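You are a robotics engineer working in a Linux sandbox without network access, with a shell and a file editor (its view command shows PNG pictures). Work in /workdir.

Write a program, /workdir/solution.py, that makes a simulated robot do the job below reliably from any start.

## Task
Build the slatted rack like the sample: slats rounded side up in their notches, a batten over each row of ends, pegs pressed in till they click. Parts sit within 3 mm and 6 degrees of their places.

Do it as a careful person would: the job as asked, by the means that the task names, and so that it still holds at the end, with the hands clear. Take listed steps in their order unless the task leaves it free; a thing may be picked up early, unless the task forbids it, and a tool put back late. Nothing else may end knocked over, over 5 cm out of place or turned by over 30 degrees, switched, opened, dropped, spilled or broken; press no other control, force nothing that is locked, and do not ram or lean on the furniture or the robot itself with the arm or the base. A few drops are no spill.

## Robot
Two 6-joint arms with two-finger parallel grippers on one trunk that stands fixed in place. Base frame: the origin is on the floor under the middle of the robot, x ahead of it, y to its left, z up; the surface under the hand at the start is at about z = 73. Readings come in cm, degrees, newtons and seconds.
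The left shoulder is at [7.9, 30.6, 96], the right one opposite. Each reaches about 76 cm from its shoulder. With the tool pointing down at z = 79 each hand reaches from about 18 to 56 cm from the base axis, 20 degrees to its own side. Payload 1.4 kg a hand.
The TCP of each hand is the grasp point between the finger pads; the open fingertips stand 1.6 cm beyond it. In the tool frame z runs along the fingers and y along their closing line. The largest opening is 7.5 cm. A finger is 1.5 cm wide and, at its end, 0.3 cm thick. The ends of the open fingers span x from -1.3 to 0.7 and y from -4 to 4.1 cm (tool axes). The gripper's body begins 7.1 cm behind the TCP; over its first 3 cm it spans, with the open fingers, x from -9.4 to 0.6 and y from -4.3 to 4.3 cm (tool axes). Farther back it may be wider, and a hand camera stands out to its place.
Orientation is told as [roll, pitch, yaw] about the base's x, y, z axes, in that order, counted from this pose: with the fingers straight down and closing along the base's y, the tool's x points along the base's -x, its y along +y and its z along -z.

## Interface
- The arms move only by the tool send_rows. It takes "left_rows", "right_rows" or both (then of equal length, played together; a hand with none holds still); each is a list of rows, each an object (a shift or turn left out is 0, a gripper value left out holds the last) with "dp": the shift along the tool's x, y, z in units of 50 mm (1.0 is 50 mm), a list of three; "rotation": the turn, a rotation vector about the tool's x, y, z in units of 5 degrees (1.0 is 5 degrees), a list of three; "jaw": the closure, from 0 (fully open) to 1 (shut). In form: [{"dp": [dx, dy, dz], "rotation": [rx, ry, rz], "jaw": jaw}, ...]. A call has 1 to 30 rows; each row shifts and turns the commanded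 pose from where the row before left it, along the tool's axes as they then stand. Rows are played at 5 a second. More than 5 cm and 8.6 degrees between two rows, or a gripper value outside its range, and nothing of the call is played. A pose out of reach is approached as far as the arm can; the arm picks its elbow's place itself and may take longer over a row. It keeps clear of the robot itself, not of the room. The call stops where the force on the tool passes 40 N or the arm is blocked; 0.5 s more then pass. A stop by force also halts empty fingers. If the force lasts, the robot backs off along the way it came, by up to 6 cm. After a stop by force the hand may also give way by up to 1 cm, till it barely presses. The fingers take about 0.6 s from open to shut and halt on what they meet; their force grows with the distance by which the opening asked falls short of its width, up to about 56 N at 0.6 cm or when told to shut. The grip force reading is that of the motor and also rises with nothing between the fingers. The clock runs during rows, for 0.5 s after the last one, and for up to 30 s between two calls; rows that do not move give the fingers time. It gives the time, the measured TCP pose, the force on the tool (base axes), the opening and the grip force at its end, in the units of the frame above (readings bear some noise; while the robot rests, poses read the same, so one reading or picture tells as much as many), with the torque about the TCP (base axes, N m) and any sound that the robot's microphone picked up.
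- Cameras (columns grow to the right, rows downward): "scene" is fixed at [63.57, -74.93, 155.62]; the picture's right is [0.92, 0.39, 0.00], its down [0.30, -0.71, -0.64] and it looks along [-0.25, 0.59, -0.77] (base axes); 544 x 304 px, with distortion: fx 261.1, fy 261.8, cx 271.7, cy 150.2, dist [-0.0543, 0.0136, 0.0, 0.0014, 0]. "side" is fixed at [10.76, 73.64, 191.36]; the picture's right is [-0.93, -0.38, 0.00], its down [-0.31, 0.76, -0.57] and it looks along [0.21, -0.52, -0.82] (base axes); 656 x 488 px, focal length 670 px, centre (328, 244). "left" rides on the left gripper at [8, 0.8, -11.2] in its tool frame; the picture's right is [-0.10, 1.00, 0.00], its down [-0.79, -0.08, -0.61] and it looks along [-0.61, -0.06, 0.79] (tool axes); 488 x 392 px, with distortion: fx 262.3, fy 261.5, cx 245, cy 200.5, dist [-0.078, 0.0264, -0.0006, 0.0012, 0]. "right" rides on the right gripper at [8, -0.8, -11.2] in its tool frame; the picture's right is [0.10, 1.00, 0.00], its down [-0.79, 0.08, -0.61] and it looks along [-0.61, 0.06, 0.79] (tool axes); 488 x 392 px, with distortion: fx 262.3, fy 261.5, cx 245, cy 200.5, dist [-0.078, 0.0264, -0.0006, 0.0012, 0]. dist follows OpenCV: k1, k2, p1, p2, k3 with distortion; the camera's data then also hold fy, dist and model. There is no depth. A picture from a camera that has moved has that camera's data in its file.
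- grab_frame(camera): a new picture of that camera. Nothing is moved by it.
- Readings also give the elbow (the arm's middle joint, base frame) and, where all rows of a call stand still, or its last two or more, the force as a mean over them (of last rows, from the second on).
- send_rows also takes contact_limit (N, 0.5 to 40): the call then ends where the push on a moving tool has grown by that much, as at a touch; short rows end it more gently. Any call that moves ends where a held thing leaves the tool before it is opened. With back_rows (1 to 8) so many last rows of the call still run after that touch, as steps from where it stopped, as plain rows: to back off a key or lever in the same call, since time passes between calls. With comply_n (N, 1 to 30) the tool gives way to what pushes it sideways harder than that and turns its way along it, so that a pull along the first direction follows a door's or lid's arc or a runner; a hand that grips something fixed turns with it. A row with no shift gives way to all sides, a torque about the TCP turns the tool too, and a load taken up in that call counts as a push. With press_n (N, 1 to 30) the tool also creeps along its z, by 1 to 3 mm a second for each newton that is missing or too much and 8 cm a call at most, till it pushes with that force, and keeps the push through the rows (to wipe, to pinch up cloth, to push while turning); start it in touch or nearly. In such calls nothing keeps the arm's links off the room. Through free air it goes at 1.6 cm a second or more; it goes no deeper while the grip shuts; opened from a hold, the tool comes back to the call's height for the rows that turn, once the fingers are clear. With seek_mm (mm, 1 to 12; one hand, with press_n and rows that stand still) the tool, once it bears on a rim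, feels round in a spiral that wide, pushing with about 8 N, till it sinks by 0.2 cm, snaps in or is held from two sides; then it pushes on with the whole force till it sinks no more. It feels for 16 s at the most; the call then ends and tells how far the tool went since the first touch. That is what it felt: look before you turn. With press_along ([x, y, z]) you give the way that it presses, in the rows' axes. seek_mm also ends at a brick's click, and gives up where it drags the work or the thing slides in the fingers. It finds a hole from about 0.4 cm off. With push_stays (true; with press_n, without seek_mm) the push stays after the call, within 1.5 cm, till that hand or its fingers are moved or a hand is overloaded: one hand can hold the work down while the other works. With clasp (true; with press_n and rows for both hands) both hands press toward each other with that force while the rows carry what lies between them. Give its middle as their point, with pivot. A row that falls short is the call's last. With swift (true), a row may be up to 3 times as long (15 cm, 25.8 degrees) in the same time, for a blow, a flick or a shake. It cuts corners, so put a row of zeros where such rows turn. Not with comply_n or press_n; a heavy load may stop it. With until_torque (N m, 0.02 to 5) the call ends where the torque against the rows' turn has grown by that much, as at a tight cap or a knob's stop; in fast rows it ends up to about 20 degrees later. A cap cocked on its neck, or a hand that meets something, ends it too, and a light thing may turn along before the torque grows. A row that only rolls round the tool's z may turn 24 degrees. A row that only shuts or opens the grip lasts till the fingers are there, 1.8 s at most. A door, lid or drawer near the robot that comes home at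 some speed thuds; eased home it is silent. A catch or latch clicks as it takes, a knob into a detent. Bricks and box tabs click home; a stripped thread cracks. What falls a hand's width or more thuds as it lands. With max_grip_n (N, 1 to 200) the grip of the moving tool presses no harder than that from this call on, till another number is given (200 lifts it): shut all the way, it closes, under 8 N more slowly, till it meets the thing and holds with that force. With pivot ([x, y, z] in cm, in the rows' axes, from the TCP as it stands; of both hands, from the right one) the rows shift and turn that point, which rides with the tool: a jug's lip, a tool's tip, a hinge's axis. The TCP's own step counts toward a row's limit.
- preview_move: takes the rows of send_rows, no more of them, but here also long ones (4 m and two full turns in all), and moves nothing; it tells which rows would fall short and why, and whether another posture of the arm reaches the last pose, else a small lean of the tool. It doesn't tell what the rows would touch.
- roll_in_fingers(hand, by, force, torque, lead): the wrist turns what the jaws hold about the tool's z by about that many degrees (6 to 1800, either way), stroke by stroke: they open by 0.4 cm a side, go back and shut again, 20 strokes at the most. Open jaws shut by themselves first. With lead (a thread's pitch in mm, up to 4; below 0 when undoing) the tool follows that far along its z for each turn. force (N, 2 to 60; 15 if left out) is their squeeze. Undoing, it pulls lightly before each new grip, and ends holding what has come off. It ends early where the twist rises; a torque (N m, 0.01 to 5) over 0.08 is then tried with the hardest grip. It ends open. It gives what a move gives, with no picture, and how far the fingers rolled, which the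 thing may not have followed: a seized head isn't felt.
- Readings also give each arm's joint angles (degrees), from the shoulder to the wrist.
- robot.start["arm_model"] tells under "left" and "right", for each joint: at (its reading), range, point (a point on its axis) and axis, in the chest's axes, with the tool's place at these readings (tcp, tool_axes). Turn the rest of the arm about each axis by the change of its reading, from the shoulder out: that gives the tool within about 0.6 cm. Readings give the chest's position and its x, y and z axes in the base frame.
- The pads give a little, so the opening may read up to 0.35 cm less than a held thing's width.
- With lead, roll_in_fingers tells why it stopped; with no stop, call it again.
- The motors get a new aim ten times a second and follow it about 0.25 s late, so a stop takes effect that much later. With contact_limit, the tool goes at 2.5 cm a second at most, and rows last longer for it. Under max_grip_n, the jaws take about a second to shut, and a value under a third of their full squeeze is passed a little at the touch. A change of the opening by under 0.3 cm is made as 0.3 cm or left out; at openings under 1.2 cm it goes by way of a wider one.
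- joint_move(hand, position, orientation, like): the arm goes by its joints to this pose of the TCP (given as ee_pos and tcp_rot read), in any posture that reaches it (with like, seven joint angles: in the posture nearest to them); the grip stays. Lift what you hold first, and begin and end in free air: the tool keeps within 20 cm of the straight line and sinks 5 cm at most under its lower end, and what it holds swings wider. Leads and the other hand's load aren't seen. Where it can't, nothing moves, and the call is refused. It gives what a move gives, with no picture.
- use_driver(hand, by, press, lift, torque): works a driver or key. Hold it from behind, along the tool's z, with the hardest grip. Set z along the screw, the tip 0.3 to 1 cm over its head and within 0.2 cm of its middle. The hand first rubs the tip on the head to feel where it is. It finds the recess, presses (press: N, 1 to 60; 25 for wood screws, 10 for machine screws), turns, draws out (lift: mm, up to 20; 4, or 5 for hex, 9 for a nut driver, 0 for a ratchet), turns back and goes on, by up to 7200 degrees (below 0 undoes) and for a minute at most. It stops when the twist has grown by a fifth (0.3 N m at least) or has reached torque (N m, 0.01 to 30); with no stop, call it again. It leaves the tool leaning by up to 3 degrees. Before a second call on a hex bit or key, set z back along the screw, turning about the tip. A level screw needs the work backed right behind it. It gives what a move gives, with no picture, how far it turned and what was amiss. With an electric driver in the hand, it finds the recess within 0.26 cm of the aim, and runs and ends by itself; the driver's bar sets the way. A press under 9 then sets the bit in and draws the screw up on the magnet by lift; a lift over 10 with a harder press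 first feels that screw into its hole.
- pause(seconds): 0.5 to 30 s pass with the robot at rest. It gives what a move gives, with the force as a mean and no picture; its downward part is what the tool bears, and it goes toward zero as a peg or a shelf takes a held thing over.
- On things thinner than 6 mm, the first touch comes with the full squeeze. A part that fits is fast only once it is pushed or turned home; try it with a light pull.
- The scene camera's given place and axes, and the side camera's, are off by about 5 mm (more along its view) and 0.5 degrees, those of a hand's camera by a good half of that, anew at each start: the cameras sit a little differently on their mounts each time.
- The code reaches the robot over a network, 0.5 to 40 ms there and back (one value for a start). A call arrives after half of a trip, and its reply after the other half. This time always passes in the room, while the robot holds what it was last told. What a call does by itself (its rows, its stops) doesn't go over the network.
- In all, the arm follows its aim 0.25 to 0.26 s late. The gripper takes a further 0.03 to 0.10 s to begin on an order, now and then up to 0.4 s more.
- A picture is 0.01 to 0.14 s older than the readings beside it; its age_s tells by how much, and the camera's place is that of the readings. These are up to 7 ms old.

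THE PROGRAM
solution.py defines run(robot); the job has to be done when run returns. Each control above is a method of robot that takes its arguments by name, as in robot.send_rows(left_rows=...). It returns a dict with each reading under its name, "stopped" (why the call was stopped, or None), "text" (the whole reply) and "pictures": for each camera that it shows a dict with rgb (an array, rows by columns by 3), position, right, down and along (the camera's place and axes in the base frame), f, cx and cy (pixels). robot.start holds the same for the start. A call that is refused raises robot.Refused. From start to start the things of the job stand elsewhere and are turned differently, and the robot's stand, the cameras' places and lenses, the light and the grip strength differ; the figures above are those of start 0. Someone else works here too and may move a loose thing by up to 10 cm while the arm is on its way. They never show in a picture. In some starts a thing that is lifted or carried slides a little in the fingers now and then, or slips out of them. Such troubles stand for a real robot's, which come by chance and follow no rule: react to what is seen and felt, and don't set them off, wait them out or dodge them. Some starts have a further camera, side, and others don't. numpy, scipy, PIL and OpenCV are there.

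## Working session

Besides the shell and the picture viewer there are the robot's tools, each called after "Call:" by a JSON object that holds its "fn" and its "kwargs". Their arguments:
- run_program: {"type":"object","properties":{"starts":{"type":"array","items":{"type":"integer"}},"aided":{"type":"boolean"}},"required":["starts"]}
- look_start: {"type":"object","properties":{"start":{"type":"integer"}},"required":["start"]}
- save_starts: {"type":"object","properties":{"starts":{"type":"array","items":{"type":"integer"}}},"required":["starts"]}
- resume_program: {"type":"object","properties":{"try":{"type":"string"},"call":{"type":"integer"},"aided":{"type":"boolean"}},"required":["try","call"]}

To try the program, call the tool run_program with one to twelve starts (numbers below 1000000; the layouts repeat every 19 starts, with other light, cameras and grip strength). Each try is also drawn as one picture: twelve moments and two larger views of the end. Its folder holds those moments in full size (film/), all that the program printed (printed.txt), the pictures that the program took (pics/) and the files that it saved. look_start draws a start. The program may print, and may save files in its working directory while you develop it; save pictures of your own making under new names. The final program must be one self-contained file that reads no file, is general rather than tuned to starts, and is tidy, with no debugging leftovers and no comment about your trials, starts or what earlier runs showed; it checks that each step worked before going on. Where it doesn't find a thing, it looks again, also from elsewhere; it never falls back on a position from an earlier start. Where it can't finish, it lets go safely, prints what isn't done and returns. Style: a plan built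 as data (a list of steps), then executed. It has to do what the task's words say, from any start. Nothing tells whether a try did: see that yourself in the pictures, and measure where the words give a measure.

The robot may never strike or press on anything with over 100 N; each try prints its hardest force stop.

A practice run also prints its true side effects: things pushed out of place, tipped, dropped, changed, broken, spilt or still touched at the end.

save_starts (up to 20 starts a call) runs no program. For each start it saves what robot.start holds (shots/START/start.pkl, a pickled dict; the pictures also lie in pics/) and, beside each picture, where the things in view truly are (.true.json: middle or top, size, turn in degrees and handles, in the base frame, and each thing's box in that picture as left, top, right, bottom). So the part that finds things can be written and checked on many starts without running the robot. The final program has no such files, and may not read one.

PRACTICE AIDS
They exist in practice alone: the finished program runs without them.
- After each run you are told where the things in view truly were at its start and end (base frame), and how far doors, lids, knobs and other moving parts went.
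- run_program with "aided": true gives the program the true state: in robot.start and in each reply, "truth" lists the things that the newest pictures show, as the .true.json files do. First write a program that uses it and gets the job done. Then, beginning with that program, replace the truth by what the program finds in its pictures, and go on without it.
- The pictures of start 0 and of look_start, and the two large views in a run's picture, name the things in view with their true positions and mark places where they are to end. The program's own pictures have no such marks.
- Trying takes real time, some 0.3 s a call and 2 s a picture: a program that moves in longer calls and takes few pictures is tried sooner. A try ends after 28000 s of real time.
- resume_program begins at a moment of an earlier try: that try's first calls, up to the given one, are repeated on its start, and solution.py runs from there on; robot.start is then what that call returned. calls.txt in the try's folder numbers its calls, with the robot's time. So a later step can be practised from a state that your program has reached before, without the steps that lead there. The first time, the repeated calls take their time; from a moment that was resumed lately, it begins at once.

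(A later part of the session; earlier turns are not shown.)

```bash
cd /workdir && cat src/b_shapes.py src/c_vision.py
```

```text
# ---------------------------------------------------------------- drawings of the parts

class Shape:
    """Convex solids of one colour, with points along their edges and holes (x, y, z, radius)."""

    def __init__(self, solids, colour, holes=(), gap=0.5):
        self.colour, self.holes = np.log(colour), holes
        self.solids, self.corners = solids, np.vstack(solids)
        faces, points, tangents = [], [], []
        for corners in map(np.array, solids):
            hull = ConvexHull(corners)
            faces.append(np.unique(hull.equations.round(6), axis=0))
            for i, triangle in enumerate(hull.simplices):
                for k, j in enumerate(hull.neighbors[i]):
                    if i < j and norm(hull.equations[i] - hull.equations[j]) > 1e-4:
                        a, b = corners[np.delete(triangle, k)]
                        count = int(norm(b - a) / gap + 0.7)
                        points += [a + (b - a) * (n + 0.5) / count for n in range(count)]
                        tangents += [(b - a) / norm(b - a)] * count
        for (x, y, z, radius), angle in itertools.product(holes, np.arange(16) * np.pi / 8):
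            points.append((x + radius * np.cos(angle), y + radius * np.sin(angle), z))
            tangents.append((-np.sin(angle), np.cos(angle), 0))
        self.points, self.tangents = np.array(points), np.array(tangents)
        self.faces = faces
        self.bounds = np.array([(np.min(solid, 0), np.max(solid, 0)) for solid in solids])

    def cast(self, origin, rays):
        """How far each ray goes to the shape, the normal there, and whether it is in a hole."""
        depth, normal = np.full(len(rays), np.inf), np.zeros((len(rays), 3))
        slabs = (self.bounds - origin).astype(np.float32)[..., None] / rays.T.astype(np.float32)
        near, far = slabs.min(1).max(1), slabs.max(1).min(1)
        for faces, passing in zip(self.faces, (near <= far) & (far > 0)):
            i = np.flatnonzero(passing)
            if len(i):
                slope = rays[i] @ faces[:, :3].T
                reach = -(faces[:, :3] @ origin + faces[:, 3]) / slope
                entries = np.where(slope < 0, reach, -np.inf)
                entry, leave = entries.max(1), np.where(slope > 0, reach, np.inf).min(1)
                hit = (0 < entry) & (entry < leave) & (entry < depth[i])
                depth[i[hit]], normal[i[hit]] = entry[hit], faces[entries[hit].argmax(1), :3]
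        spot = origin + np.minimum(depth, 1e3)[:, None] * rays
        hollow = np.zeros(len(rays), bool)
        for x, y, z, radius in self.holes:
            hollow |= (norm(spot[:, :2] - (x, y), axis=1) < radius) & (abs(spot[:, 2] - z) < 0.01)
        return depth, normal, hollow


def box(xs, ys, zs):
    return np.array(list(itertools.product(xs, ys, zs)), float)


def turned(*profile):
    """A solid turned about x from (x, radius) pairs."""
    angles = np.arange(20) * np.pi / 10
    return np.array([(x, r * np.cos(a), r * np.sin(a)) for x, r in profile for a in angles])


TABLE_COLOUR, HOLE_COLOUR = np.log((140, 135, 120)), np.log((35, 24, 16))
FRAME_HALF, FRAME_TOP, NOTCH_FLOOR, NOTCH_PITCH = (10.0, 17.6), 3.0, 1.75, 3.359
HOLE_X, HOLE_Y = 8.6, 16.32
SLAT_HALF, SLAT_TOP, BATTEN_HALF, BATTEN_TOP = 9.3, 1.2, 17.6, 1.1
PEG_HEAD, PEG_TIP, PEG_RADIUS, PEG_RESTS = 0.7, 3.5, 0.9, (0, 12.5)
WIDTH = {"green slat": 2.0, "pale slat": 1.3, "batten": 2.4, "peg": 2 * PEG_RADIUS}
PATTERN = (["green slat"] + ["pale slat"] * 3) * 2 + ["green slat"]
NOTCH_Y = (np.arange(len(PATTERN)) - len(PATTERN) // 2) * NOTCH_PITCH


def frame_shape():
    (half_x, half_y), rail, wall, bar = FRAME_HALF, 7.2, 9.425, 15.05
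    halves = np.array([WIDTH[kind] / 2 + 0.07 for kind in PATTERN])
    solids = []
    for s in (-1, 1):
        solids.append(box((-half_x, half_x), (s * bar, s * half_y), (0, FRAME_TOP)))
        solids.append(box((s * rail, s * half_x), (-bar, bar), (0, NOTCH_FLOOR)))
        solids.append(box((s * wall, s * half_x), (-bar, bar), (NOTCH_FLOOR, FRAME_TOP)))
        for tooth in zip(np.r_[-bar, NOTCH_Y + halves], np.r_[NOTCH_Y - halves, bar]):
            crown = tooth + np.array([0.12, -0.12]) * (np.abs(tooth) < bar)
            solids.append(np.vstack([box((s * rail, s * wall), tooth, (NOTCH_FLOOR, FRAME_TOP - 0.18)),
                                     box((s * rail, s * wall), crown, [FRAME_TOP])]))
    holes = [(x, y, FRAME_TOP, 0.45) for x in (-HOLE_X, HOLE_X) for y in (-HOLE_Y, HOLE_Y)]
    return Shape(solids, (150, 105, 68), holes, gap=0.7)


def slat_shape(width, colour, side=0.85, top=SLAT_TOP):
    across = np.linspace(-1, 1, 7)
    outline = [(-1, 0), (1, 0)] + list(zip(across, top - (top - side) * across ** 2))
    corners = [(x, y * width / 2, z) for x in (-SLAT_HALF, SLAT_HALF) for y, z in outline]
    return Shape([corners], colour, gap=0.3)


def batten_shape(hole=0.48):
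    half = WIDTH["batten"] / 2
    solid = box((-BATTEN_HALF, BATTEN_HALF), (-half, half), (0, BATTEN_TOP))
    return Shape([solid], (130, 88, 65), [(x, 0, BATTEN_TOP, hole) for x in (-HOLE_Y, HOLE_Y)], 0.4)


def peg_shape(top=0.7, chamfer=0.3, under=PEG_HEAD, shank=0.37, taper=0.4, tip=0.22):
    head = turned((-PEG_HEAD, top), (chamfer - PEG_HEAD, PEG_RADIUS), (under, PEG_RADIUS))
    stem = turned((under, shank), (PEG_TIP - taper, shank), (PEG_TIP, tip))
    return Shape([head, stem], (190, 150, 95), gap=0.15)


SHAPES = {"frame": frame_shape(), "batten": batten_shape(), "peg": peg_shape(),
          "green slat": slat_shape(WIDTH["green slat"], (120, 150, 55)),
          "pale slat": slat_shape(WIDTH["pale slat"], (215, 195, 130)),
          "edgewise slat": slat_shape(SLAT_TOP, (120, 150, 55), 1.9, WIDTH["green slat"])}


def finger_solids(opening, sections):
    """Both fingers, from their cross sections (z, far x, near x, inner y, outer y)."""
    rings = [box(xs, ys, [z]) for z, xs, ys in ((s[0], s[1:3], s[3:]) for s in sections)]
    pieces = [np.vstack(pair) + (0, opening / 2, 0) for pair in zip(rings, rings[1:])]
    return pieces + [piece * (1, -1, 1) for piece in pieces]


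def fingertips_shape():
    shape = Shape(finger_solids(FULL_OPENING, FINGER[:3]), (45, 45, 43), gap=0.2)
    low = shape.points[:, 2] > -2.2
    shape.points, shape.tangents = shape.points[low], shape.tangents[low]
    return shape


FULL_OPENING = 7.5
FINGER = [(1.6, -0.62, 0.6, 0, 0.27), (-1.14, -2.67, 0.67, 0, 0.69), (-3.5, -4.56, 0.62, 0.13, 1.7),
          (-4.8, -5.6, 0.6, 0.2, 2.35), (-6.4, -7, 0.6, 0.3, 2.5)]
PALM = box((-9.4, 0.6), (-4.4, 4.4), (-10.1, -6.4))
SHAPES["fingertips"] = fingertips_shape()


class Thing:
    """A part of some kind at some pose; score tells how well its edges were found.

    A loose part is astray if it lies on or in the frame, or on another part.
    """

    def __init__(self, kind, where, score=0.0, astray=False):
        self.kind, self.pose, self.score, self.astray = kind, where, score, astray
        self.shape, self.certainty = SHAPES[kind], None

    @property
    def centre(self):
        return self.pose[:3, 3]

# ---------------------------------------------------------------- seeing

GAMMA, LUMA, DRAWING_ERROR = 2.2, np.float32([0.3, 0.59, 0.11]), 0.07
OPPONENT = np.array([[0.33, 0.45, 0.22], [1.3, -1.3, 0], [0.65, 0.65, -1.3]])
TABLE_HUE = OPPONENT[1:] @ TABLE_COLOUR
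PALE_TINT = np.float32([1.14, 1, 0.62])


def camera_pose(picture):
    axes = np.c_[picture["right"], picture["down"], picture["along"]]
    return pose(squared_up(axes), picture["position"])


def hues(colours):
    return np.log(colours) @ OPPONENT[1:].T


def balanced(rgb):
    """A picture without its colour cast, and with the hue that glare bleaches out of pale wood."""
    sparse = rgb[::4, ::4]
    grey = (norm(hues(sparse) - TABLE_HUE, axis=2) < 0.35) & (abs(sparse[..., 1] - 155) < 85)
    cast = np.median(hues(sparse[grey]), axis=0) - TABLE_HUE if grey.any() else np.zeros(2)
    neutral = rgb / np.exp(np.linalg.solve(OPPONENT, np.r_[0, cast])).astype(np.float32)
    bleached = ((rgb[..., :2].min(2, keepdims=True) - 222) / 20).clip(0, 1)
    return neutral + bleached * (neutral[..., 1:2] * PALE_TINT - neutral)


class View:
    """A picture with its lens and the pose that it was taken from."""

    def __init__(self, picture, where):
        self.pose = where
        rgb = picture["rgb"].astype(np.float32) + 4
        layers = np.dstack([balanced(rgb), (rgb @ LUMA) ** GAMMA])
        self.layers = cv2.GaussianBlur(layers, (0, 0), 0.6)
        self.image = self.layers[..., :3]
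        self.focal = np.array([picture["f"], picture.get("fy", picture["f"])])
        self.middle = np.array([picture["cx"], picture["cy"]])
        self.lens = np.array(picture.get("dist", np.zeros(5)), float)
        self.hidden = self.cover([])

    def cover(self, solids):
        """A mask of the picture's rim and of what these solids (in camera axes) cover."""
        mask = np.ones(self.image.shape[:2], np.uint8)
        mask[1:-1, 1:-1] = 0
        for corners in solids:
            if corners[:, 2].max() > 3:
                cv2.fillConvexPoly(mask, cv2.convexHull(self.pixels(corners).astype(np.int32)), 1)
        return cv2.dilate(mask, np.ones((5, 5), np.uint8))

    def pixels(self, points):
        x, y = (points[:, :2] / np.maximum(points[:, 2:], 0.5)).T
        k1, k2, p1, p2, k3 = self.lens
        r2 = x * x + y * y
        gain = 1 + np.polyval([k3, k2, k1, 0], np.minimum(r2, 3))
        return self.middle + self.focal * np.c_[x * gain + 2 * p1 * x * y + p2 * (r2 + 2 * x * x),
                                                y * gain + 2 * p2 * x * y + p1 * (r2 + 2 * y * y)]

    def rays(self, pixels):
        """World directions through these pixels, one unit deep along the camera's axis."""
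        flat = cv2.undistortPoints(((pixels - self.middle) / self.focal)[:, None], np.eye(3),
                                   self.lens)[:, 0]
        return np.c_[flat, np.ones(len(flat))] @ self.pose[:3, :3].T + 1e-9

    def shows(self, points):
        """Which of these points (in camera axes) are in the clear part of the picture."""
        column, row = np.clip(self.pixels(points), 0, np.array(self.hidden.shape[::-1]) - 1).T
        ahead = (points[:, 2] > 3) & (norm(points[:, :2], axis=1) < 1.5 * points[:, 2])
        return ahead & (self.hidden[row.astype(int), column.astype(int)] == 0)

    def sample(self, pixels):
        return cv2.remap(self.layers, pixels.astype(np.float32), None, cv2.INTER_LINEAR,
                         borderMode=cv2.BORDER_REPLICATE)


def paint(things, origin, rays):
    """The depth and the (logarithmic) colour expected along each ray."""
    depth, colour = np.full(len(rays), np.inf), np.tile(TABLE_COLOUR, (len(rays), 1))
    for thing in things:
        rotation = thing.pose[:3, :3]
        reach, normal, hollow = thing.shape.cast((origin - thing.centre) @ rotation, rays @ rotation)
        shade = np.log(0.55 + 0.6 * (normal @ rotation[2]).clip(0, 0.75))
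        own = np.where(hollow[:, None], HOLE_COLOUR, thing.shape.colour + shade[:, None])
        colour[reach < depth] = own[reach < depth]
        depth = np.minimum(depth, reach)
    return depth, colour


def image_edges(view, thing, index):
    """Where these edge points of a thing fall in a view, and the direction across each edge."""
    seen_from = inverse(view.pose) @ thing.pose
    points = thing.shape.points[index]
    pixels = view.pixels(apply(seen_from, points))
    along = view.pixels(apply(seen_from, points + 0.02 * thing.shape.tangents[index])) - pixels
    length = norm(along, axis=1) + 1e-9
    return pixels, np.c_[-along[:, 1], along[:, 0]] / length[:, None], length / 0.02


def expected_edges(view, thing, scene):
    """The edge points of a thing that should show in a view, with the colour step at each
    and the side (-1, 1, or 0 for both) on which the thing's own hue lies."""
    points = apply(inverse(view.pose) @ thing.pose, thing.shape.points)
    index = np.flatnonzero(view.shows(points))
    if not len(index):
        return index, None, None
    pixels, across, scale = image_edges(view, thing, index)
    probes = pixels + np.array([-2.0, -0.05, 0.05, 2.0])[:, None, None] * across
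    depth, colour = paint(scene, view.pose[:3, 3], view.rays(probes.reshape(-1, 2)))
    depth, colour = depth.reshape(4, -1), colour.reshape(4, -1, 3)
    step = (colour[3] - colour[0]) @ OPPONENT.T
    tints = norm(np.diff(colour, axis=0) @ OPPONENT[1:].T, axis=2)
    light = np.exp(GAMMA * colour @ LUMA)
    jumps = abs(np.diff(light, axis=0)) / light.max(0)
    new_hue = norm(step[:, 1:], axis=1) > 0.12
    curved = thing.kind.endswith(("slat", "peg"))
    rounded = new_hue & (tints[1] > 0.1) & curved
    alone = rounded | (jumps[0] + jumps[2] < np.maximum(jumps[1], 0.3))
    alone &= tints[0] + tints[2] < tints[1] + 0.35
    plain = (new_hue & (tints[1] > 0.1)) | ((jumps[1] > 0.45) & (new_hue | (abs(step[:, 0]) > 0.2)))
    plain &= new_hue | (not curved)
    in_front = points[index, 2] - depth[1:3].min(0) < np.where(rounded, 1.5, 0.25)
    keep = plain & alone & in_front & (scale > 2)
    own = norm((colour - thing.shape.colour) @ OPPONENT[1:].T, axis=2) < 0.01
    step *= np.where(new_hue[:, None], (0.3, 1, 1), (1, 0, 0))
    return index[keep], step[keep], (new_hue * (1.0 * own[3] - own[0]))[keep]


def summit(curves, weights):
    """The place (in samples, with its fraction) and height of each curve's best local peak."""
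    before, here, after = curves[:, :-2], curves[:, 1:-1], curves[:, 2:]
    heights = here * (here >= before) * (here >= after)
    rows, best = np.arange(len(curves)), (heights * weights[..., 1:-1]).argmax(1)
    fraction = (before - after) / np.minimum(before - 2 * here + after, -1e-9) / 2
    return best + 1 + fraction[rows, best].clip(-1, 1), (heights * (weights[..., 1:-1] > 0))[rows, best]


def find_edges(view, thing, pixels, across, steps, sides, reach):
    """How far across each expected edge the picture has such a step; nan where it has none.

    Colour picks the edge; brightness, which is sharper, places it wherever it changes too.
    """
    offsets = np.arange(-reach - 2, reach + 2.01, 0.5)
    line = pixels[:, None] + offsets[:, None] * across[:, None]
    along = np.c_[across[:, 1], -across[:, 0]][:, None]
    profile = sum(view.sample(line + k * along) for k in (-1, 0, 1)) / 3
    slope, offsets = profile[:, 2:] - profile[:, :-2], offsets[1:-1]
    level = cv2.blur(profile[:, 1:-1], (9, 1), borderType=cv2.BORDER_REPLICATE)
    sought = steps / norm(steps, axis=1, keepdims=True) @ OPPONENT
    match = (slope[..., :3] / level[..., :3] * sought[:, None]).sum(2)
    weights = np.exp(-0.6 * (offsets / reach) ** 2)
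    if thing.kind == "fingertips":
        match = abs(match)
    else:
        strange = norm(hues(profile[..., :3]) - OPPONENT[1:] @ thing.shape.colour, axis=2)
        match = np.maximum(match, 0.6 * (strange[:, :-2] - strange[:, 2:]) * sides[:, None])
        inner = np.where(sides[:, None] > 0, np.roll(strange, -4, 1), np.roll(strange, 4, 1))[:, 1:-1]
        weights = weights * (0.3 + np.exp(-(inner / 0.3) ** 2))
    place, height = summit(match, weights)
    polarity = np.where(steps[:, 1:].any(1)[:, None], np.sign(slope[..., 3]), np.sign(steps[:, :1]))
    contrast = slope[..., 3] * polarity / level[np.arange(len(place)), place.astype(int), 3:]
    apart = abs(np.arange(len(offsets)) - place[:, None])
    sharp_place, sharpness = summit(contrast, np.maximum(1 - (apart / 4.5) ** 2, 0.1 * (apart < 10)))
    sharp = sharpness > np.where(abs(sharp_place - place) < 4.5, 0.1, 1)
    found = offsets[0] + np.where(sharp, sharp_place, place) / 2
    return np.where(height > 0.02, found, np.nan)


def measure_edges(lead, expected, reach):
    """How far the expected edges are off, and how they move when the leading part does."""
    slopes, offsets = [], []
    for view, part, index, steps, sides in expected:
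        pixels, across, _ = image_edges(view, part, index)
        distance = apply(inverse(view.pose) @ part.pose, part.shape.points[index])[:, 2]
        blur = np.maximum(1, DRAWING_ERROR * view.focal[0] / distance)
        offsets.append(find_edges(view, part, pixels, across, steps, sides, reach) / blur)
        points = apply(inverse(lead.pose) @ part.pose, part.shape.points[index])
        moved = [view.pixels(apply(inverse(view.pose) @ lead.pose @ twist(1e-4 * e), points))
                 for e in np.eye(6)]
        slopes.append((((np.array(moved) - pixels) * across).sum(2) / blur).T / 1e-4)
    return np.vstack(slopes), np.concatenate(offsets)


def fit(views, thing, others, doubt, reach, riders=()):
    """Moves a thing, with riders on it, till its edges lie on those found within reach pixels.

    doubt tells how far it may be off along (cm) and about (degrees) its own axes. The score is
    the share of the expected edges that is found, in the direction where that share is least.
    """
    guess, prior = thing.pose, np.diag((np.array(doubt) * np.repeat([1, np.pi / 180], 3)) ** -2.0)
    parts = [Thing(part.kind, part.pose) for part in (thing, *riders)]
    thing, seats = parts[0], [inverse(guess) @ rider.pose for rider in riders]
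    for turn_number, reach in enumerate([r for r in (20, 14, 10, 7, 4) if r <= reach] + [3, 2]):
        if turn_number % 3 == 0 or reach == 2:
            expected = [(view, part, *expected_edges(view, part, [*parts, *others]))
                        for view in views for part in parts]
            expected = [entry for entry in expected if len(entry[2])]
        if sum(len(entry[2]) for entry in expected) < 12:
            return Thing(thing.kind, guess)
        slopes, offsets = measure_edges(thing, expected, reach)
        found, offsets = np.isfinite(offsets), np.nan_to_num(offsets)
        so_far, step = untwist(inverse(guess) @ thing.pose), np.zeros(6)
        for width in np.geomspace(0.5 * reach, max(0.5, 0.12 * reach), 5):
            weighted = slopes.T * (found / (1 + ((offsets - slopes @ step) / width) ** 2))
            step = np.linalg.solve(weighted @ slopes + prior, weighted @ offsets - prior @ so_far)
        thing.pose = thing.pose @ twist(step)
        for rider, seat in zip(parts[1:], seats):
            rider.pose = thing.pose @ seat
    agreeing = slopes[found & (abs(offsets - slopes @ step) < 0.9)]
    thing.certainty = agreeing.T @ agreeing
    shares = np.linalg.solve(slopes.T @ slopes + prior, thing.certainty + prior)
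    thing.score = min(np.linalg.eigvals(shares).real.min(), len(agreeing) / len(slopes))
    return thing


def presence(view, thing, others):
    """The share of a thing that has its own hue in a view rather than that of what lies behind."""
    middle = np.mean(thing.shape.solids[0], axis=0)
    points = apply(inverse(view.pose) @ thing.pose, middle + 0.6 * (thing.shape.points - middle))
    pixels = view.pixels(np.vstack([points[view.shows(points)], points[:1]]))
    own, behind = (paint(scene, view.pose[:3, 3], view.rays(pixels))[1] @ OPPONENT[1:].T
                   for scene in ([thing, *others], others))
    seen = hues(view.sample(pixels[:, None])[:, 0, :3])
    votes = norm(seen - own, axis=1) < norm(seen - behind, axis=1)
    votes = votes[norm(own - behind, axis=1) > 0.25]
    return (votes.sum() + 2) / (len(votes) + 4)


def ring_marks(view, slat):
    """How dark the rings of a slat's nodes are along its right edge, its middle and its left edge."""
    half, top = slat.shape.corners.max(0)[1:]
    points = box(np.arange(-6, 6, 0.04), (-0.75 * half, 0, 0.75 * half), [top - 0.1])
    points[:, 2] -= 0.3 * (points[:, 1] / half) ** 2
    points, stretch = apply(inverse(view.pose) @ slat.pose, points), np.ones((15, 1))
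    light = np.log(view.sample(view.pixels(points).reshape(-1, 3, 2))[..., 1])
    clear = cv2.erode(view.shows(points).reshape(-1, 3).astype(np.uint8), stretch)
    return (cv2.morphologyEx(light, cv2.MORPH_BLACKHAT, stretch) * clear).max(0)


def best_of(things, enough=np.inf):
    """The first thing with a score that is enough, or else the one with the highest."""
    best = None
    for thing in things:
        if best is None or thing.score > best.score:
            best = thing
        if best.score > enough:
            break
    return best


def likeness(view, kind):
    """For each pixel: from 1 for the colour of this kind of part to -1 for another."""
    hue, wanted = hues(view.image) - TABLE_HUE, OPPONENT[1:] @ SHAPES[kind].colour - TABLE_HUE
    amount = hue @ wanted / (wanted @ wanted)
    aside = abs(hue @ (wanted[1], -wanted[0])) / (wanted @ wanted) / np.maximum(amount, 0.7)
    like = ((amount - 0.35) / 0.25).clip(0, 1) * ((0.6 - aside) / 0.2).clip(0, 1)
    if kind in ("pale slat", "peg"):
        red = view.image[..., 0]
        glint = red / cv2.morphologyEx(red, cv2.MORPH_OPEN, np.ones((19, 19))) * (red > 200)
        like = np.maximum(like, ((glint - 1.15) / 0.15).clip(0, 1) * (hue[..., 0] > -0.15))
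    return 2 * like - 1


def novelty(view, kind, scene):
    """The likeness to a kind of part, as far as the things of a scene do not account for it."""
    rows, columns = view.hidden.shape
    pixels = box(np.arange(1, columns, 3), np.arange(1, rows, 3), [0])[:, :2]
    depth, colour = paint(scene, view.pose[:3, 3], view.rays(pixels))
    layers = np.c_[colour @ OPPONENT[1:].T, np.isfinite(depth)].reshape(-1, (rows + 1) // 3, 3)
    layers = cv2.resize(layers.transpose(1, 0, 2), (columns, rows), interpolation=cv2.INTER_NEAREST)
    expected, seen, own = layers[..., :2], hues(view.image), OPPONENT[1:] @ SHAPES[kind].colour
    nearer = ((norm(seen - expected, axis=2) - norm(seen - own, axis=2)) / 0.08).clip(-1, 1)
    like = likeness(view, kind)
    telling = norm(expected - own, axis=2) > 0.15
    return np.where(layers[..., 2], np.minimum(like, nearer) * telling, like)


def floor_grid(region, cell, height):
    xs, ys = (np.arange(low, high, cell) for low, high in region)
    return np.stack(np.meshgrid(xs, ys, [height], indexing="ij"), -1)[:, :, 0]


def chart(view, values, grid, others):
    """Per-pixel values laid out on a grid of points; 0 where these are hidden or out of view."""
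    seen_from = inverse(view.pose)
    taken = [apply(seen_from @ thing.pose, solid) for thing in others for solid in thing.shape.solids]
    values = (values * (view.hidden + view.cover(taken) == 0)).astype(np.float32)
    points = apply(seen_from, grid.reshape(-1, 3))
    pixels = view.pixels(points).astype(np.float32).reshape(*grid.shape[:2], 2)
    return cv2.remap(values, pixels, None, cv2.INTER_LINEAR) * view.shows(points).reshape(grid.shape[:2])


def stencil(kind, yaw, cell):
    """A kind's outline from above, as weights that are positive in it and negative around it."""
    half = int((norm(SHAPES[kind].corners[:, :2], axis=1).max() + 1.2) / cell)
    inside = np.zeros((2 * half + 1, 2 * half + 1), np.uint8)
    for solid in SHAPES[kind].solids:
        outline = (apply(turn("z", yaw), solid)[:, 1::-1] / cell + half) * 16
        cv2.fillConvexPoly(inside, cv2.convexHull(outline.astype(np.int32)), 1, shift=4)
    distance = cv2.distanceTransform(1 - inside, cv2.DIST_L2, 3) * cell
    around = (distance > 0.2) & (distance < 1.1)
    return ((inside / inside.sum() - around / around.sum()) / 2).astype(np.float32)


def spot(views, maps, kind, others, height, region, most):
    """Likely places (x, y, yaw, likelihood) of a kind of part, from its likeness in each view."""
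    cell, yaws = {"frame": (0.5, range(-45, 46, 3)), "batten": (0.4, range(-90, 90, 2)),
                  "peg": (0.2, range(0, 360, 15))}.get(kind, (0.3, range(-90, 90, 3)))
    grid = floor_grid(region, cell, height)
    votes = np.array([chart(view, values, grid, others) for view, values in zip(views, maps)])
    weights = [(30 / norm(grid - view.pose[:3, 3], axis=2)) ** 6 for view in views] * (votes != 0)
    votes = ((votes * weights).sum(0) / (weights.sum(0) + 1e-9)).astype(np.float32)
    scores = np.array([cv2.filter2D(votes, -1, stencil(kind, yaw, cell), borderType=0)
                       for yaw in yaws])
    best, places = scores.max(0), []
    while len(places) < most and best.max() > 0.3:
        i, j = np.unravel_index(best.argmax(), best.shape)
        x, y, yaw = *grid[i, j, :2], yaws[scores[:, i, j].argmax()]
        places.append((x, y, yaw, best[i, j]))
        local = apply(inverse(shift(x, y) @ turn("z", yaw)), grid)
        best[(abs(local) < abs(SHAPES[kind].corners).max(0) + (1.0, 0.6, np.inf)).all(2)] = 0
    return places
```

```bash
cd /workdir && cat src/e_bench.py
```

```text
# ---------------------------------------------------------------- the bench

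class Place:
    """Where a part belongs, in the frame's axes."""

    def __init__(self, name, kind, where, rests_on=()):
        self.name, self.kind, self.pose, self.rests_on = name, kind, where, rests_on


SLAT_PLACES = [Place(f"slat {i + 1} from the right", kind, shift(0, y, NOTCH_FLOOR))
               for i, (kind, y) in enumerate(zip(PATTERN, NOTCH_Y))]
ROWS, SIDES = {"far": HOLE_X, "near": -HOLE_X}, {"right": -HOLE_Y, "left": HOLE_Y}
BATTEN_PLACES = [Place(f"{row} batten", "batten", shift(x, 0, FRAME_TOP) @ turn("z", 90), SLAT_PLACES)
                 for row, x in ROWS.items()]
PEG_PLACES = [Place(f"{row} {side} peg", "peg",
                    shift(x, y, FRAME_TOP + BATTEN_TOP + PEG_HEAD) @ turn("y", 90), [batten])
              for batten, (row, x) in zip(BATTEN_PLACES, ROWS.items()) for side, y in SIDES.items()]
PLACES = SLAT_PLACES + BATTEN_PLACES + PEG_PLACES
RACK = Place("rack", "frame", np.eye(4))

TABLE_GUESS, WORK_AREA, CHART_CELL, CLUTTER_HEIGHT = 73.0, ((12, 85), (-70, 70)), 0.5, 4.0
FRAME_BARS = [((x, -17.6, 0), (x + 2.8, 17.6, FRAME_TOP)) for x in (-10, 7.2)]
FRAME_BARS += [((-10, y, 0), (10, y + 2.55, FRAME_TOP)) for y in (-17.6, 15.05)]
SAMPLE = [((x, -21, 0), (35, 21, top)) for x, top in ((11.5, 7), (15, 13), (19, 25))]


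def skin(low, high, gap=1.6):
    """Points all over the faces of a box."""
    points = box(*(np.linspace(a, b, int((b - a) / gap) + 2) for a, b in zip(low, high)))
    return points[(np.isclose(points, low) | np.isclose(points, high)).any(1)]


HAND_BODY = np.vstack([skin((-9.4, -4.4, -13), (0.6, 4.4, -7)), skin((-9, -3.5, -27), (0, 3.5, -13), 4),
                       skin((7, -2.2, -13.1), (9.8, 2.2, -10.3)), skin((1, -1, -13), (6, 1, -11))])
ONE_FINGER = Shape(finger_solids(0, FINGER)[:len(FINGER) - 1], (1, 1, 1), gap=0.6)


def finger_points(opening):
    points = np.vstack([ONE_FINGER.points, ONE_FINGER.corners]) + (0, opening / 2, 0)
    return np.vstack([points, points * (1, -1, 1)])


def cells(points):
    """The indices of these points in the charts of the work area."""
    low, high = np.transpose(WORK_AREA)
    return tuple(((points[:, :2].clip(low, high - 1) - low) / CHART_CELL).round().astype(int).T)


class Room:
    """The obstacles on the bench as they stand now, but for those that are meant to be touched."""

    def __init__(self, bench, without=()):
        boxes = [(bench.frame.pose, *bounds) for bounds in FRAME_BARS if bench.frame not in without]
        boxes += [(bench.site, *bounds) for bounds in SAMPLE]
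        boxes += [(thing.pose, thing.shape.corners.min(0), thing.shape.corners.max(0))
                  for thing in bench.things(without) if thing.kind != "frame"]
        poses, lows, highs = map(np.array, zip(*boxes))
        self.inverses = np.array([inverse(where) for where in poses])
        self.middles, self.halves = (highs + lows)[:, None] / 2, (highs - lows)[:, None] / 2
        self.table, self.clutter = bench.table, bench.clutter

    def solid_gap(self, points):
        """How far the nearest of these points is from a known thing."""
        local = points @ self.inverses[:, :3, :3].transpose(0, 2, 1) + self.inverses[:, None, :3, 3]
        return outside(abs(local - self.middles) - self.halves)

    def clutter_gap(self, points):
        """How far the nearest of these points is from what may be some other thing."""
        over = points[:, 2] - self.table - CLUTTER_HEIGHT
        return np.maximum(self.clutter[cells(points)], over).min()

    def gap(self, tool, opening, load=None):
        """The clearance of a hand with what it holds."""
        points = [HAND_BODY, finger_points(opening)]
        if load:
            points.append(apply(load.pose, load.shape.points[::4]))
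        points = apply(tool, np.vstack(points))
        return min(self.solid_gap(points), self.clutter_gap(points), points[:, 2].min() - self.table)


class Bench:
    """All that is known of the work: the frame, the parts built into it and the loose ones."""

    def __init__(self, robot):
        self.arms = [Arm(robot, "right"), Arm(robot, "left")]
        self.frame, self.built, self.loose, self.clicked = None, {}, [], set()
        self.table, self.site, self.outline = TABLE_GUESS, None, None
        self.clutter = np.full(floor_grid(WORK_AREA, CHART_CELL, 0).shape[:2], np.inf)
        self.mirages = []

    def things(self, without=()):
        built = [Thing(place.kind, self.frame.pose @ where)
                 for place, where in self.built.items() if place not in without]
        return [thing for thing in (self.frame, *built, *self.loose) if thing and thing not in without]

    def level_frame(self):
        """Forgets the tilt that the frame seemed to have from the last hand pose."""
        self.frame.pose = self.lying("frame", *self.frame.centre[:2], heading(self.frame.pose)).pose

    def lying(self, kind, x, y, yaw):
        """A thing of this kind as it would lie on the table."""
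        rest = shift(z=0.96) @ turn("y", 6) if kind == "peg" else np.eye(4)
        return Thing(kind, shift(x, y, self.table) @ turn("z", yaw) @ rest)

    def resting(self, kind, x, y, yaw, without=()):
        """A thing of this kind as it would lie on, or lean against, the known things."""
        (low, high), eye = SHAPES[kind].bounds[0], np.array([x, y, self.table + 1000])
        under = box(np.linspace(low[0], high[0], 40) * 0.97, (low[1] / 2, high[1] / 2), [-1000])
        tops = 1000 * (1 - paint(self.things(without), eye, apply(turn("z", yaw), under))[0])
        slopes = np.linspace(-0.3, 0.3, 61) * (kind != "peg")
        lifts = (tops.clip(0) - slopes[:, None] * under[:, 0]).max(1)
        best = (lifts + 0.5 * abs(slopes)).argmin()
        tilt = turn("y", -np.degrees(np.arctan(slopes[best])))
        where = shift(z=lifts[best]) @ self.lying(kind, x, y, yaw).pose @ tilt
        return Thing(kind, where, astray=lifts[best] > 0.3 or self.is_in_frame(where[:3, 3]))

    def is_in_frame(self, point):
        return (abs(apply(inverse(self.frame.pose), point)[:2]) < FRAME_HALF).all()


# ---------------------------------------------------------------- getting about

MARGIN = 1.5


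def route(room, arm, start, end, opening, detours=5):
    """Joint angles that lead from start to end, with detours over whatever is in the way."""
    def gap(q):
        return min(room.gap(arm.errors.tool(q), opening, arm.load), arm.base_gap(q, opening))

    path = np.linspace(start, end, 3 + int(abs(end - start).max() / 0.04))
    gaps = np.array([gap(q) for q in path])
    if gaps.min() > min(MARGIN, gaps[0], gaps[-1]) - 0.3:
        return [end]
    tool = arm.errors.tool(path[gaps.argmin()])
    inward = np.r_[arm.chain.points[0, :2] - tool[:2, 3], 0]
    lengths = (2, 4, 6, 9, 12, 16, 20) if detours else ()
    for length, share in itertools.product(lengths, (0, 0.5, 1, -1)):
        via = arm.joints_for(shift(*length * (share * inward / norm(inward) + (0, 0, 1))) @ tool)
        if via is not None and gap(via) > MARGIN + 1:
            return (route(room, arm, start, via, opening, detours - 1)
                    + route(room, arm, via, end, opening, detours - 1))
    raise Setback(f"no free way for the {arm.side} arm")


def travel(bench, arm, target, opening=None):
    """Takes an arm to a pose in free air, after parking the other one."""
    for other in bench.arms:
        if other is not arm and norm(other.tool[:3, 3] - other.parking[:3, 3]) > 8:
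            way = route(Room(bench), other, other.q, other.joints_for(other.parking), other.opening)
            other.reach(way, BRISK)
    goal = arm.joints_for(target)
    if goal is None:
        raise Setback(f"the {arm.side} arm does not reach")
    way = route(Room(bench), arm, arm.q, goal, max(arm.opening, opening or 0))
    arm.reach(way, EASY if arm.load else BRISK, opening)


# ---------------------------------------------------------------- taking stock

LOOKOUTS = [[((27, 42, 95), 10, 3), ((42, 46, 97), 10, 12), ((54, 33, 96), 0, 28),
             ((40, 14, 97), -10, 12), ((27, 13, 95), -10, 3)],
            [((25, 52, 96), 35, 8), ((52, 50, 96), -10, 28), ((40, 30, 100), 0, 15),
             ((36, 2, 98), -30, 15), ((24, 22, 94), -25, 0)]]
GAUGING = [((-12, 8, 13), 0, 15), ((-10, 14, 10), -25, 45), ((-8, 16, 13), -70, 15),
           ((-9, 20, 16), -35, 8)]
FIT_FLOOR = np.r_[[0.03] * 3, np.radians([0.12] * 3)]
SURE = 0.72


def sided(arm, position, yaw, lean):
    """A pose that is given for the left hand, mirrored for the right one."""
    return hand_pose(np.multiply(position, (1, arm.sign, 1)), yaw * arm.sign, lean)


def look_around(bench, lookouts):
    sights = []
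    for arm in bench.arms:
        for lookout in lookouts:
            arm.reach([arm.joints_for(sided(arm, *lookout))], BRISK, opening=0)
            sights.append(arm.look())
        arm.reach([arm.joints_for(arm.parking)], BRISK)
    return sights


def weigh(sight, seen, floor):
    """A sighting for the calibration: the thing's pose in camera axes and the weights of it."""
    spread = np.linalg.inv(seen.certainty + 1e-6 * np.eye(6)) + np.diag(floor ** 2)
    return sight, seen.kind, inverse(sight.pose) @ seen.pose, np.linalg.cholesky(np.linalg.inv(spread)).T


def calibrate(bench, sightings):
    """Finds the errors of the arms, and the frame's pose, with which all sightings agree."""
    start = shift(*bench.frame.centre[:2], TABLE_GUESS) @ turn("z", heading(bench.frame.pose))

    def unpack(x):
        values = Errors.USUAL + x[4:].reshape(2, -1) * Errors.DOUBT
        return dict(zip(bench.arms, values)), start @ twist([*x[:3], 0, 0, x[3]])

    def misfit(x):
        values, frame = unpack(x)
        parts = [x[2:3], x[4:]]
        for sight, kind, seen, weights in sightings:
            errors, own = sight.arm.errors, values[sight.arm]
            thing = inverse(errors.tool(sight.q, sight.drive, own)) @ frame if kind == "frame" else np.eye(4)
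            parts.append(weights @ untwist(inverse(errors.mount(own) @ seen) @ thing))
        return np.concatenate(parts)

    guess = [(arm.errors.values - Errors.USUAL) / Errors.DOUBT for arm in bench.arms]
    best = least_squares(misfit, np.r_[np.zeros(4), np.ravel(guess)], loss="soft_l1", f_scale=2.5, max_nfev=15)
    values, bench.frame.pose = unpack(best.x)
    bench.table = bench.frame.centre[2]
    for arm in bench.arms:
        arm.errors.values = values[arm]


def held_things(sight):
    load = sight.arm.load
    return [Thing(load.kind, sight.tool @ load.pose)] if load else []


def fit_frame(bench, sight, guess, doubt, reach, riding=()):
    """Fits the frame from a guess of its pose, together with the parts at the riding places."""
    parts = {place: Thing(place.kind, guess @ where) for place, where in bench.built.items()}
    riders = [parts.pop(place) for place in riding if place in parts]
    others = [*parts.values(), *bench.loose, *held_things(sight)]
    return fit([sight], Thing("frame", guess), others, doubt, reach, riders)


def seek_frame(bench, sight, doubt):
    """The frame as one sight shows it: where it was, or else wherever its colour is."""
    def guesses():
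        if bench.frame:
            yield bench.frame.pose
        for lift in (0, -3, 3) if doubt > 0.5 else [0]:
            for x, y, yaw, _ in spot([sight], [likeness(sight, "frame")], "frame", [],
                                     bench.table + 2.5 + lift, ((30, 75), (-30, 30)), 1):
                yield shift(z=lift) @ bench.lying("frame", x, y, yaw).pose

    fits = (fit_frame(bench, sight, guess, doubt * np.repeat([1, 3], 3), 14 * doubt + 4)
            for guess in guesses())
    return best_of(fits, 0.6) or Thing("frame", np.eye(4))


def find_frame(bench, sights, doubt, least):
    """Looks for the frame in each sight by itself; gives the sights with what they show."""
    found = [(sight, seek_frame(bench, sight, doubt)) for sight in sights]
    found = [(sight, seen) for sight, seen in found if seen.score > least]
    if not found:
        raise Setback("the frame is not to be seen")
    bench.frame = Thing("frame", best_of(seen for _, seen in found).pose)
    return found


def anchored(bench, sights):
    """Finds the frame anew; gives the sights that show it, placed so that they agree on it."""
    found = find_frame(bench, sights, 0.4, 0.25)
    bench.level_frame()
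    found = [(sight, seen) for sight, seen in found if norm(seen.centre - bench.frame.centre) < 1]
    for sight, seen in found:
        sight.pose = bench.frame.pose @ inverse(seen.pose) @ sight.pose
    return [sight for sight, _ in found]


def gauge_arms(bench, sights):
    """Calibrates both arms from these sights and from close looks at the frame and the fingers."""
    sightings = [weigh(sight, seen, FIT_FLOOR) for sight, seen in find_frame(bench, sights, 1, 0.5)]
    calibrate(bench, sightings)
    for arm, near_frame in itertools.product(bench.arms, GAUGING):
        bench.site = bench.frame.pose
        target = shift(*bench.frame.centre) @ sided(arm, *near_frame)
        q = arm.joints_for(target)
        if q is None or arm.slack(q) < 6 or Room(bench).gap(target, FULL_OPENING) < 3:
            continue
        travel(bench, arm, target, FULL_OPENING)
        sight = arm.look()
        frame = seek_frame(bench, sight, 1)
        sight.hidden = sight.cover([])
        tips = fit([sight], Thing("fingertips", sight.tool), [], np.repeat([0.3, 0.4], 3), 14)
        sightings += [weigh(sight, seen, FIT_FLOOR * looseness)
                      for seen, looseness in ((frame, 1), (tips, 2)) if seen.score > 0.5]
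        calibrate(bench, sightings)
    for arm in bench.arms:
        if sum(sight.arm is arm and kind == "frame" for sight, kind, *_ in sightings) < 3:
            raise Setback(f"the {arm.side} camera sees too little of the frame")


def best_sights(sights, thing):
    """The two sights that should show a thing best."""
    def merit(sight):
        corners = apply(inverse(sight.pose) @ thing.pose, thing.shape.corners)
        return sight.shows(corners).mean() ** 3 / norm(corners.mean(0))

    return sorted(sights, key=merit)[-2:]


def best_fit(sights, thing, others, doubt, reach):
    """A thing as it is fitted in the better of its two best sights, if it has its hue there."""
    fits = []
    for sight in best_sights(sights, thing):
        fits.append(fit([sight], thing, others, doubt, reach))
        fits[-1].score *= min(1, 2 * presence(sight, fits[-1], others))
    return best_of(fits)


def lying_doubt(thing, slip):
    """How far a loose thing may be from where it is thought to be."""
    height, roll, tilt = (0.5, 5, 2) if thing.astray else (0.3, 0.7, 0.7)
    return slip, slip, height, roll, 6 if thing.kind == "peg" else tilt, 10 * slip


def likely_poses(bench, place):
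    """The poses in which a part that was built in may be found, the likeliest first."""
    poses = [bench.built[place]]
    if place.kind == "peg":
        return poses + [shift(z=height) @ place.pose for height in (0, 0.6, 1.2, 1.7)]
    if place.kind == "batten":
        poses.append(place.pose)
        for angle, sign, end in itertools.product(np.arange(3.5, 22, 3.5), (1, -1), SIDES.values()):
            poses.append(place.pose @ shift(end) @ turn("z", sign * angle) @ shift(-end))
    return poses


def see_built(bench, sights, place, doubt, reach, least=0.3):
    """Notes how a part lies at its place; tells whether it was seen there."""
    others = bench.things([place]) + held_things(sights[0])
    guesses = (Thing(place.kind, bench.frame.pose @ where) for where in likely_poses(bench, place))
    seen = best_of((best_fit(sights, guess, others, doubt, reach) for guess in guesses), 0.65)
    note("built", name=place.name, score=seen.score)
    if seen.score > least:
        bench.built[place] = inverse(bench.frame.pose) @ seen.pose
    return seen.score > least


CHECKS = {"batten": ((0.4, 0.4, 0.03, 0.1, 0.1, 1.5), 10), "peg": ((0.2, 0.1, 0.1, 1, 1, 1), 7)}
SLAT_CHECK = (0.05, 0.07, 0.1, 1, 0.3, 0.2), 4


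def check_built_parts(bench, sights):
    """Strikes off the built-in parts that are free and gone, and notes pegs that stand in holes."""
    for place in [place for place in SLAT_PLACES + BATTEN_PLACES if place in bench.built]:
        held = any(place in other.rests_on for other in bench.built)
        if not see_built(bench, sights, place, *CHECKS.get(place.kind, SLAT_CHECK)) and not held:
            del bench.built[place]
    for place in PEG_PLACES:
        if place.rests_on[0] in bench.built and place not in bench.clicked:
            least = 0.55 if place in bench.built else 0.68
            bench.built.setdefault(place, place.pose)
            if not see_built(bench, sights, place, *CHECKS["peg"], least):
                del bench.built[place]


def chart_colour(bench, sights):
    """Where the work area shows something coloured that is not a known part."""
    grid = floor_grid(WORK_AREA, CHART_CELL, bench.table + 1.5)
    tints = [norm(hues(sight.image) - TABLE_HUE, axis=2) - 0.45 for sight in sights]
    charts = np.array([chart(*pair, grid, bench.things()) for pair in zip(sights, tints)])
    return ((charts > 0).sum(0) > 2 * (charts < 0).sum(0)).astype(np.uint8)


def chart_clutter(bench, sights):
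    """Maps how far each spot of the table is outside of the things that are no parts."""
    coloured = cv2.morphologyEx(chart_colour(bench, sights), cv2.MORPH_OPEN, np.ones((4, 4)))
    inside, outside = (cv2.distanceTransform(m, cv2.DIST_L2, 3) for m in (coloured, 1 - coloured))
    bench.clutter = (outside - inside) * CHART_CELL


def loose_guesses(bench, sights, kind, most):
    """Where things of a kind seem to lie: on the table and, once work has begun, on the frame."""
    known, maps = bench.things(), [likeness(sight, kind) for sight in sights]
    for *where, likelihood in spot(sights, maps, kind, known, bench.table + 0.8, WORK_AREA, most):
        yield bench.lying(kind, *where), likelihood
    if bench.outline is not None:
        maps = [novelty(sight, kind, known) for sight in sights]
        region = bench.frame.centre[:2, None] + ((-30, 25), (-38, 38))
        for height in bench.table + np.array([2.2, 3.7, 5]):
            for *where, likelihood in spot(sights, maps, kind, [], height, region, most):
                guess = bench.resting(kind, *where)
                if guess.astray and abs(guess.centre[2] + 0.6 - height) < 1.1:
                    yield guess, likelihood


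def list_loose_parts(bench, sights):
    """Lists as many things of each kind as are still wanted, scored by how sure they are."""
    crowded = cv2.blur(chart_colour(bench, sights).astype(np.float32), (15, 15))
    for kind in ("batten", "green slat", "pale slat", "peg"):
        wanted, found = sum(p.kind == kind and p not in bench.built for p in PLACES), []
        for guess, likelihood in loose_guesses(bench, sights, kind, 2 * wanted + 1) if wanted else ():
            behind, aside, _ = apply(inverse(bench.site), guess.centre)
            if crowded[cells(guess.centre[None])] > 0.8 or (behind > 11.5 and abs(aside) < 21):
                continue
            seen = best_fit(sights, guess, bench.things(), lying_doubt(guess, 1), 7)
            note("spotted", kind=kind, at=guess.centre, likelihood=likelihood, score=seen.score)
            misled = sum(is_same(old, seen, 2) for old in bench.mirages)
            found.append(Thing(kind, seen.pose, likelihood * (0.5 + seen.score) * 0.75 ** misled,
                               guess.astray))
        for thing in sorted(found, key=lambda thing: -thing.score):
            if wanted and thing.score > 0.4 and not any(is_same(thing, t, 1.2) for t in bench.loose):
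                bench.loose.append(thing)
                wanted -= 1


def is_same(one, other, tolerance):
    apart = apply(inverse(one.pose), other.centre) / (1 if one.kind == "peg" else 3, 1, 1)
    return one.kind == other.kind and norm(apart) < tolerance


def mark_strays(bench):
    """Marks the loose parts that overlap others; a batten squarely on the slats counts as laid."""
    for thing in sorted(bench.loose, key=lambda thing: -thing.centre[0]):
        resting = bench.resting(thing.kind, *thing.centre[:2], heading(thing.pose), [thing])
        if resting.astray and not thing.astray:
            thing.pose, thing.astray = resting.pose, True
        holes = apply(inverse(bench.frame.pose) @ thing.pose, BATTEN_HOLES)
        free = [place for place in BATTEN_PLACES if place not in bench.built]
        if thing.kind == "batten" and all(place in bench.built for place in SLAT_PLACES):
            if (abs(abs(holes) - (0, HOLE_Y, FRAME_TOP)) < (10.5, 2, 0.6)).all():
                bench.loose.remove(thing)
                move_holes(bench, free[0], holes[holes[:, 1].argsort()])


def take_stock(bench):
    """Looks the table over, from other places too if need be, till all parts are surely found."""
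    sights = []
    for lookouts in LOOKOUTS:
        sights += look_around(bench, lookouts)
        bench.loose = []
        if bench.outline is None:
            gauge_arms(bench, sights)
        for sight in sights:
            sight.place()
        check_built_parts(bench, anchored(bench, sights))
        list_loose_parts(bench, sights)
        mark_strays(bench)
        chart_clutter(bench, sights)
        sure = [thing for thing in bench.loose if thing.score > SURE]
        if bench.outline is None:
            corners = np.vstack([apply(t.pose, t.shape.corners) for t in (bench.frame, *sure)])
            bench.outline = ConvexHull(corners[:, :2]).equations
        if len(sure) + len(bench.built) == len(PLACES):
            return
```

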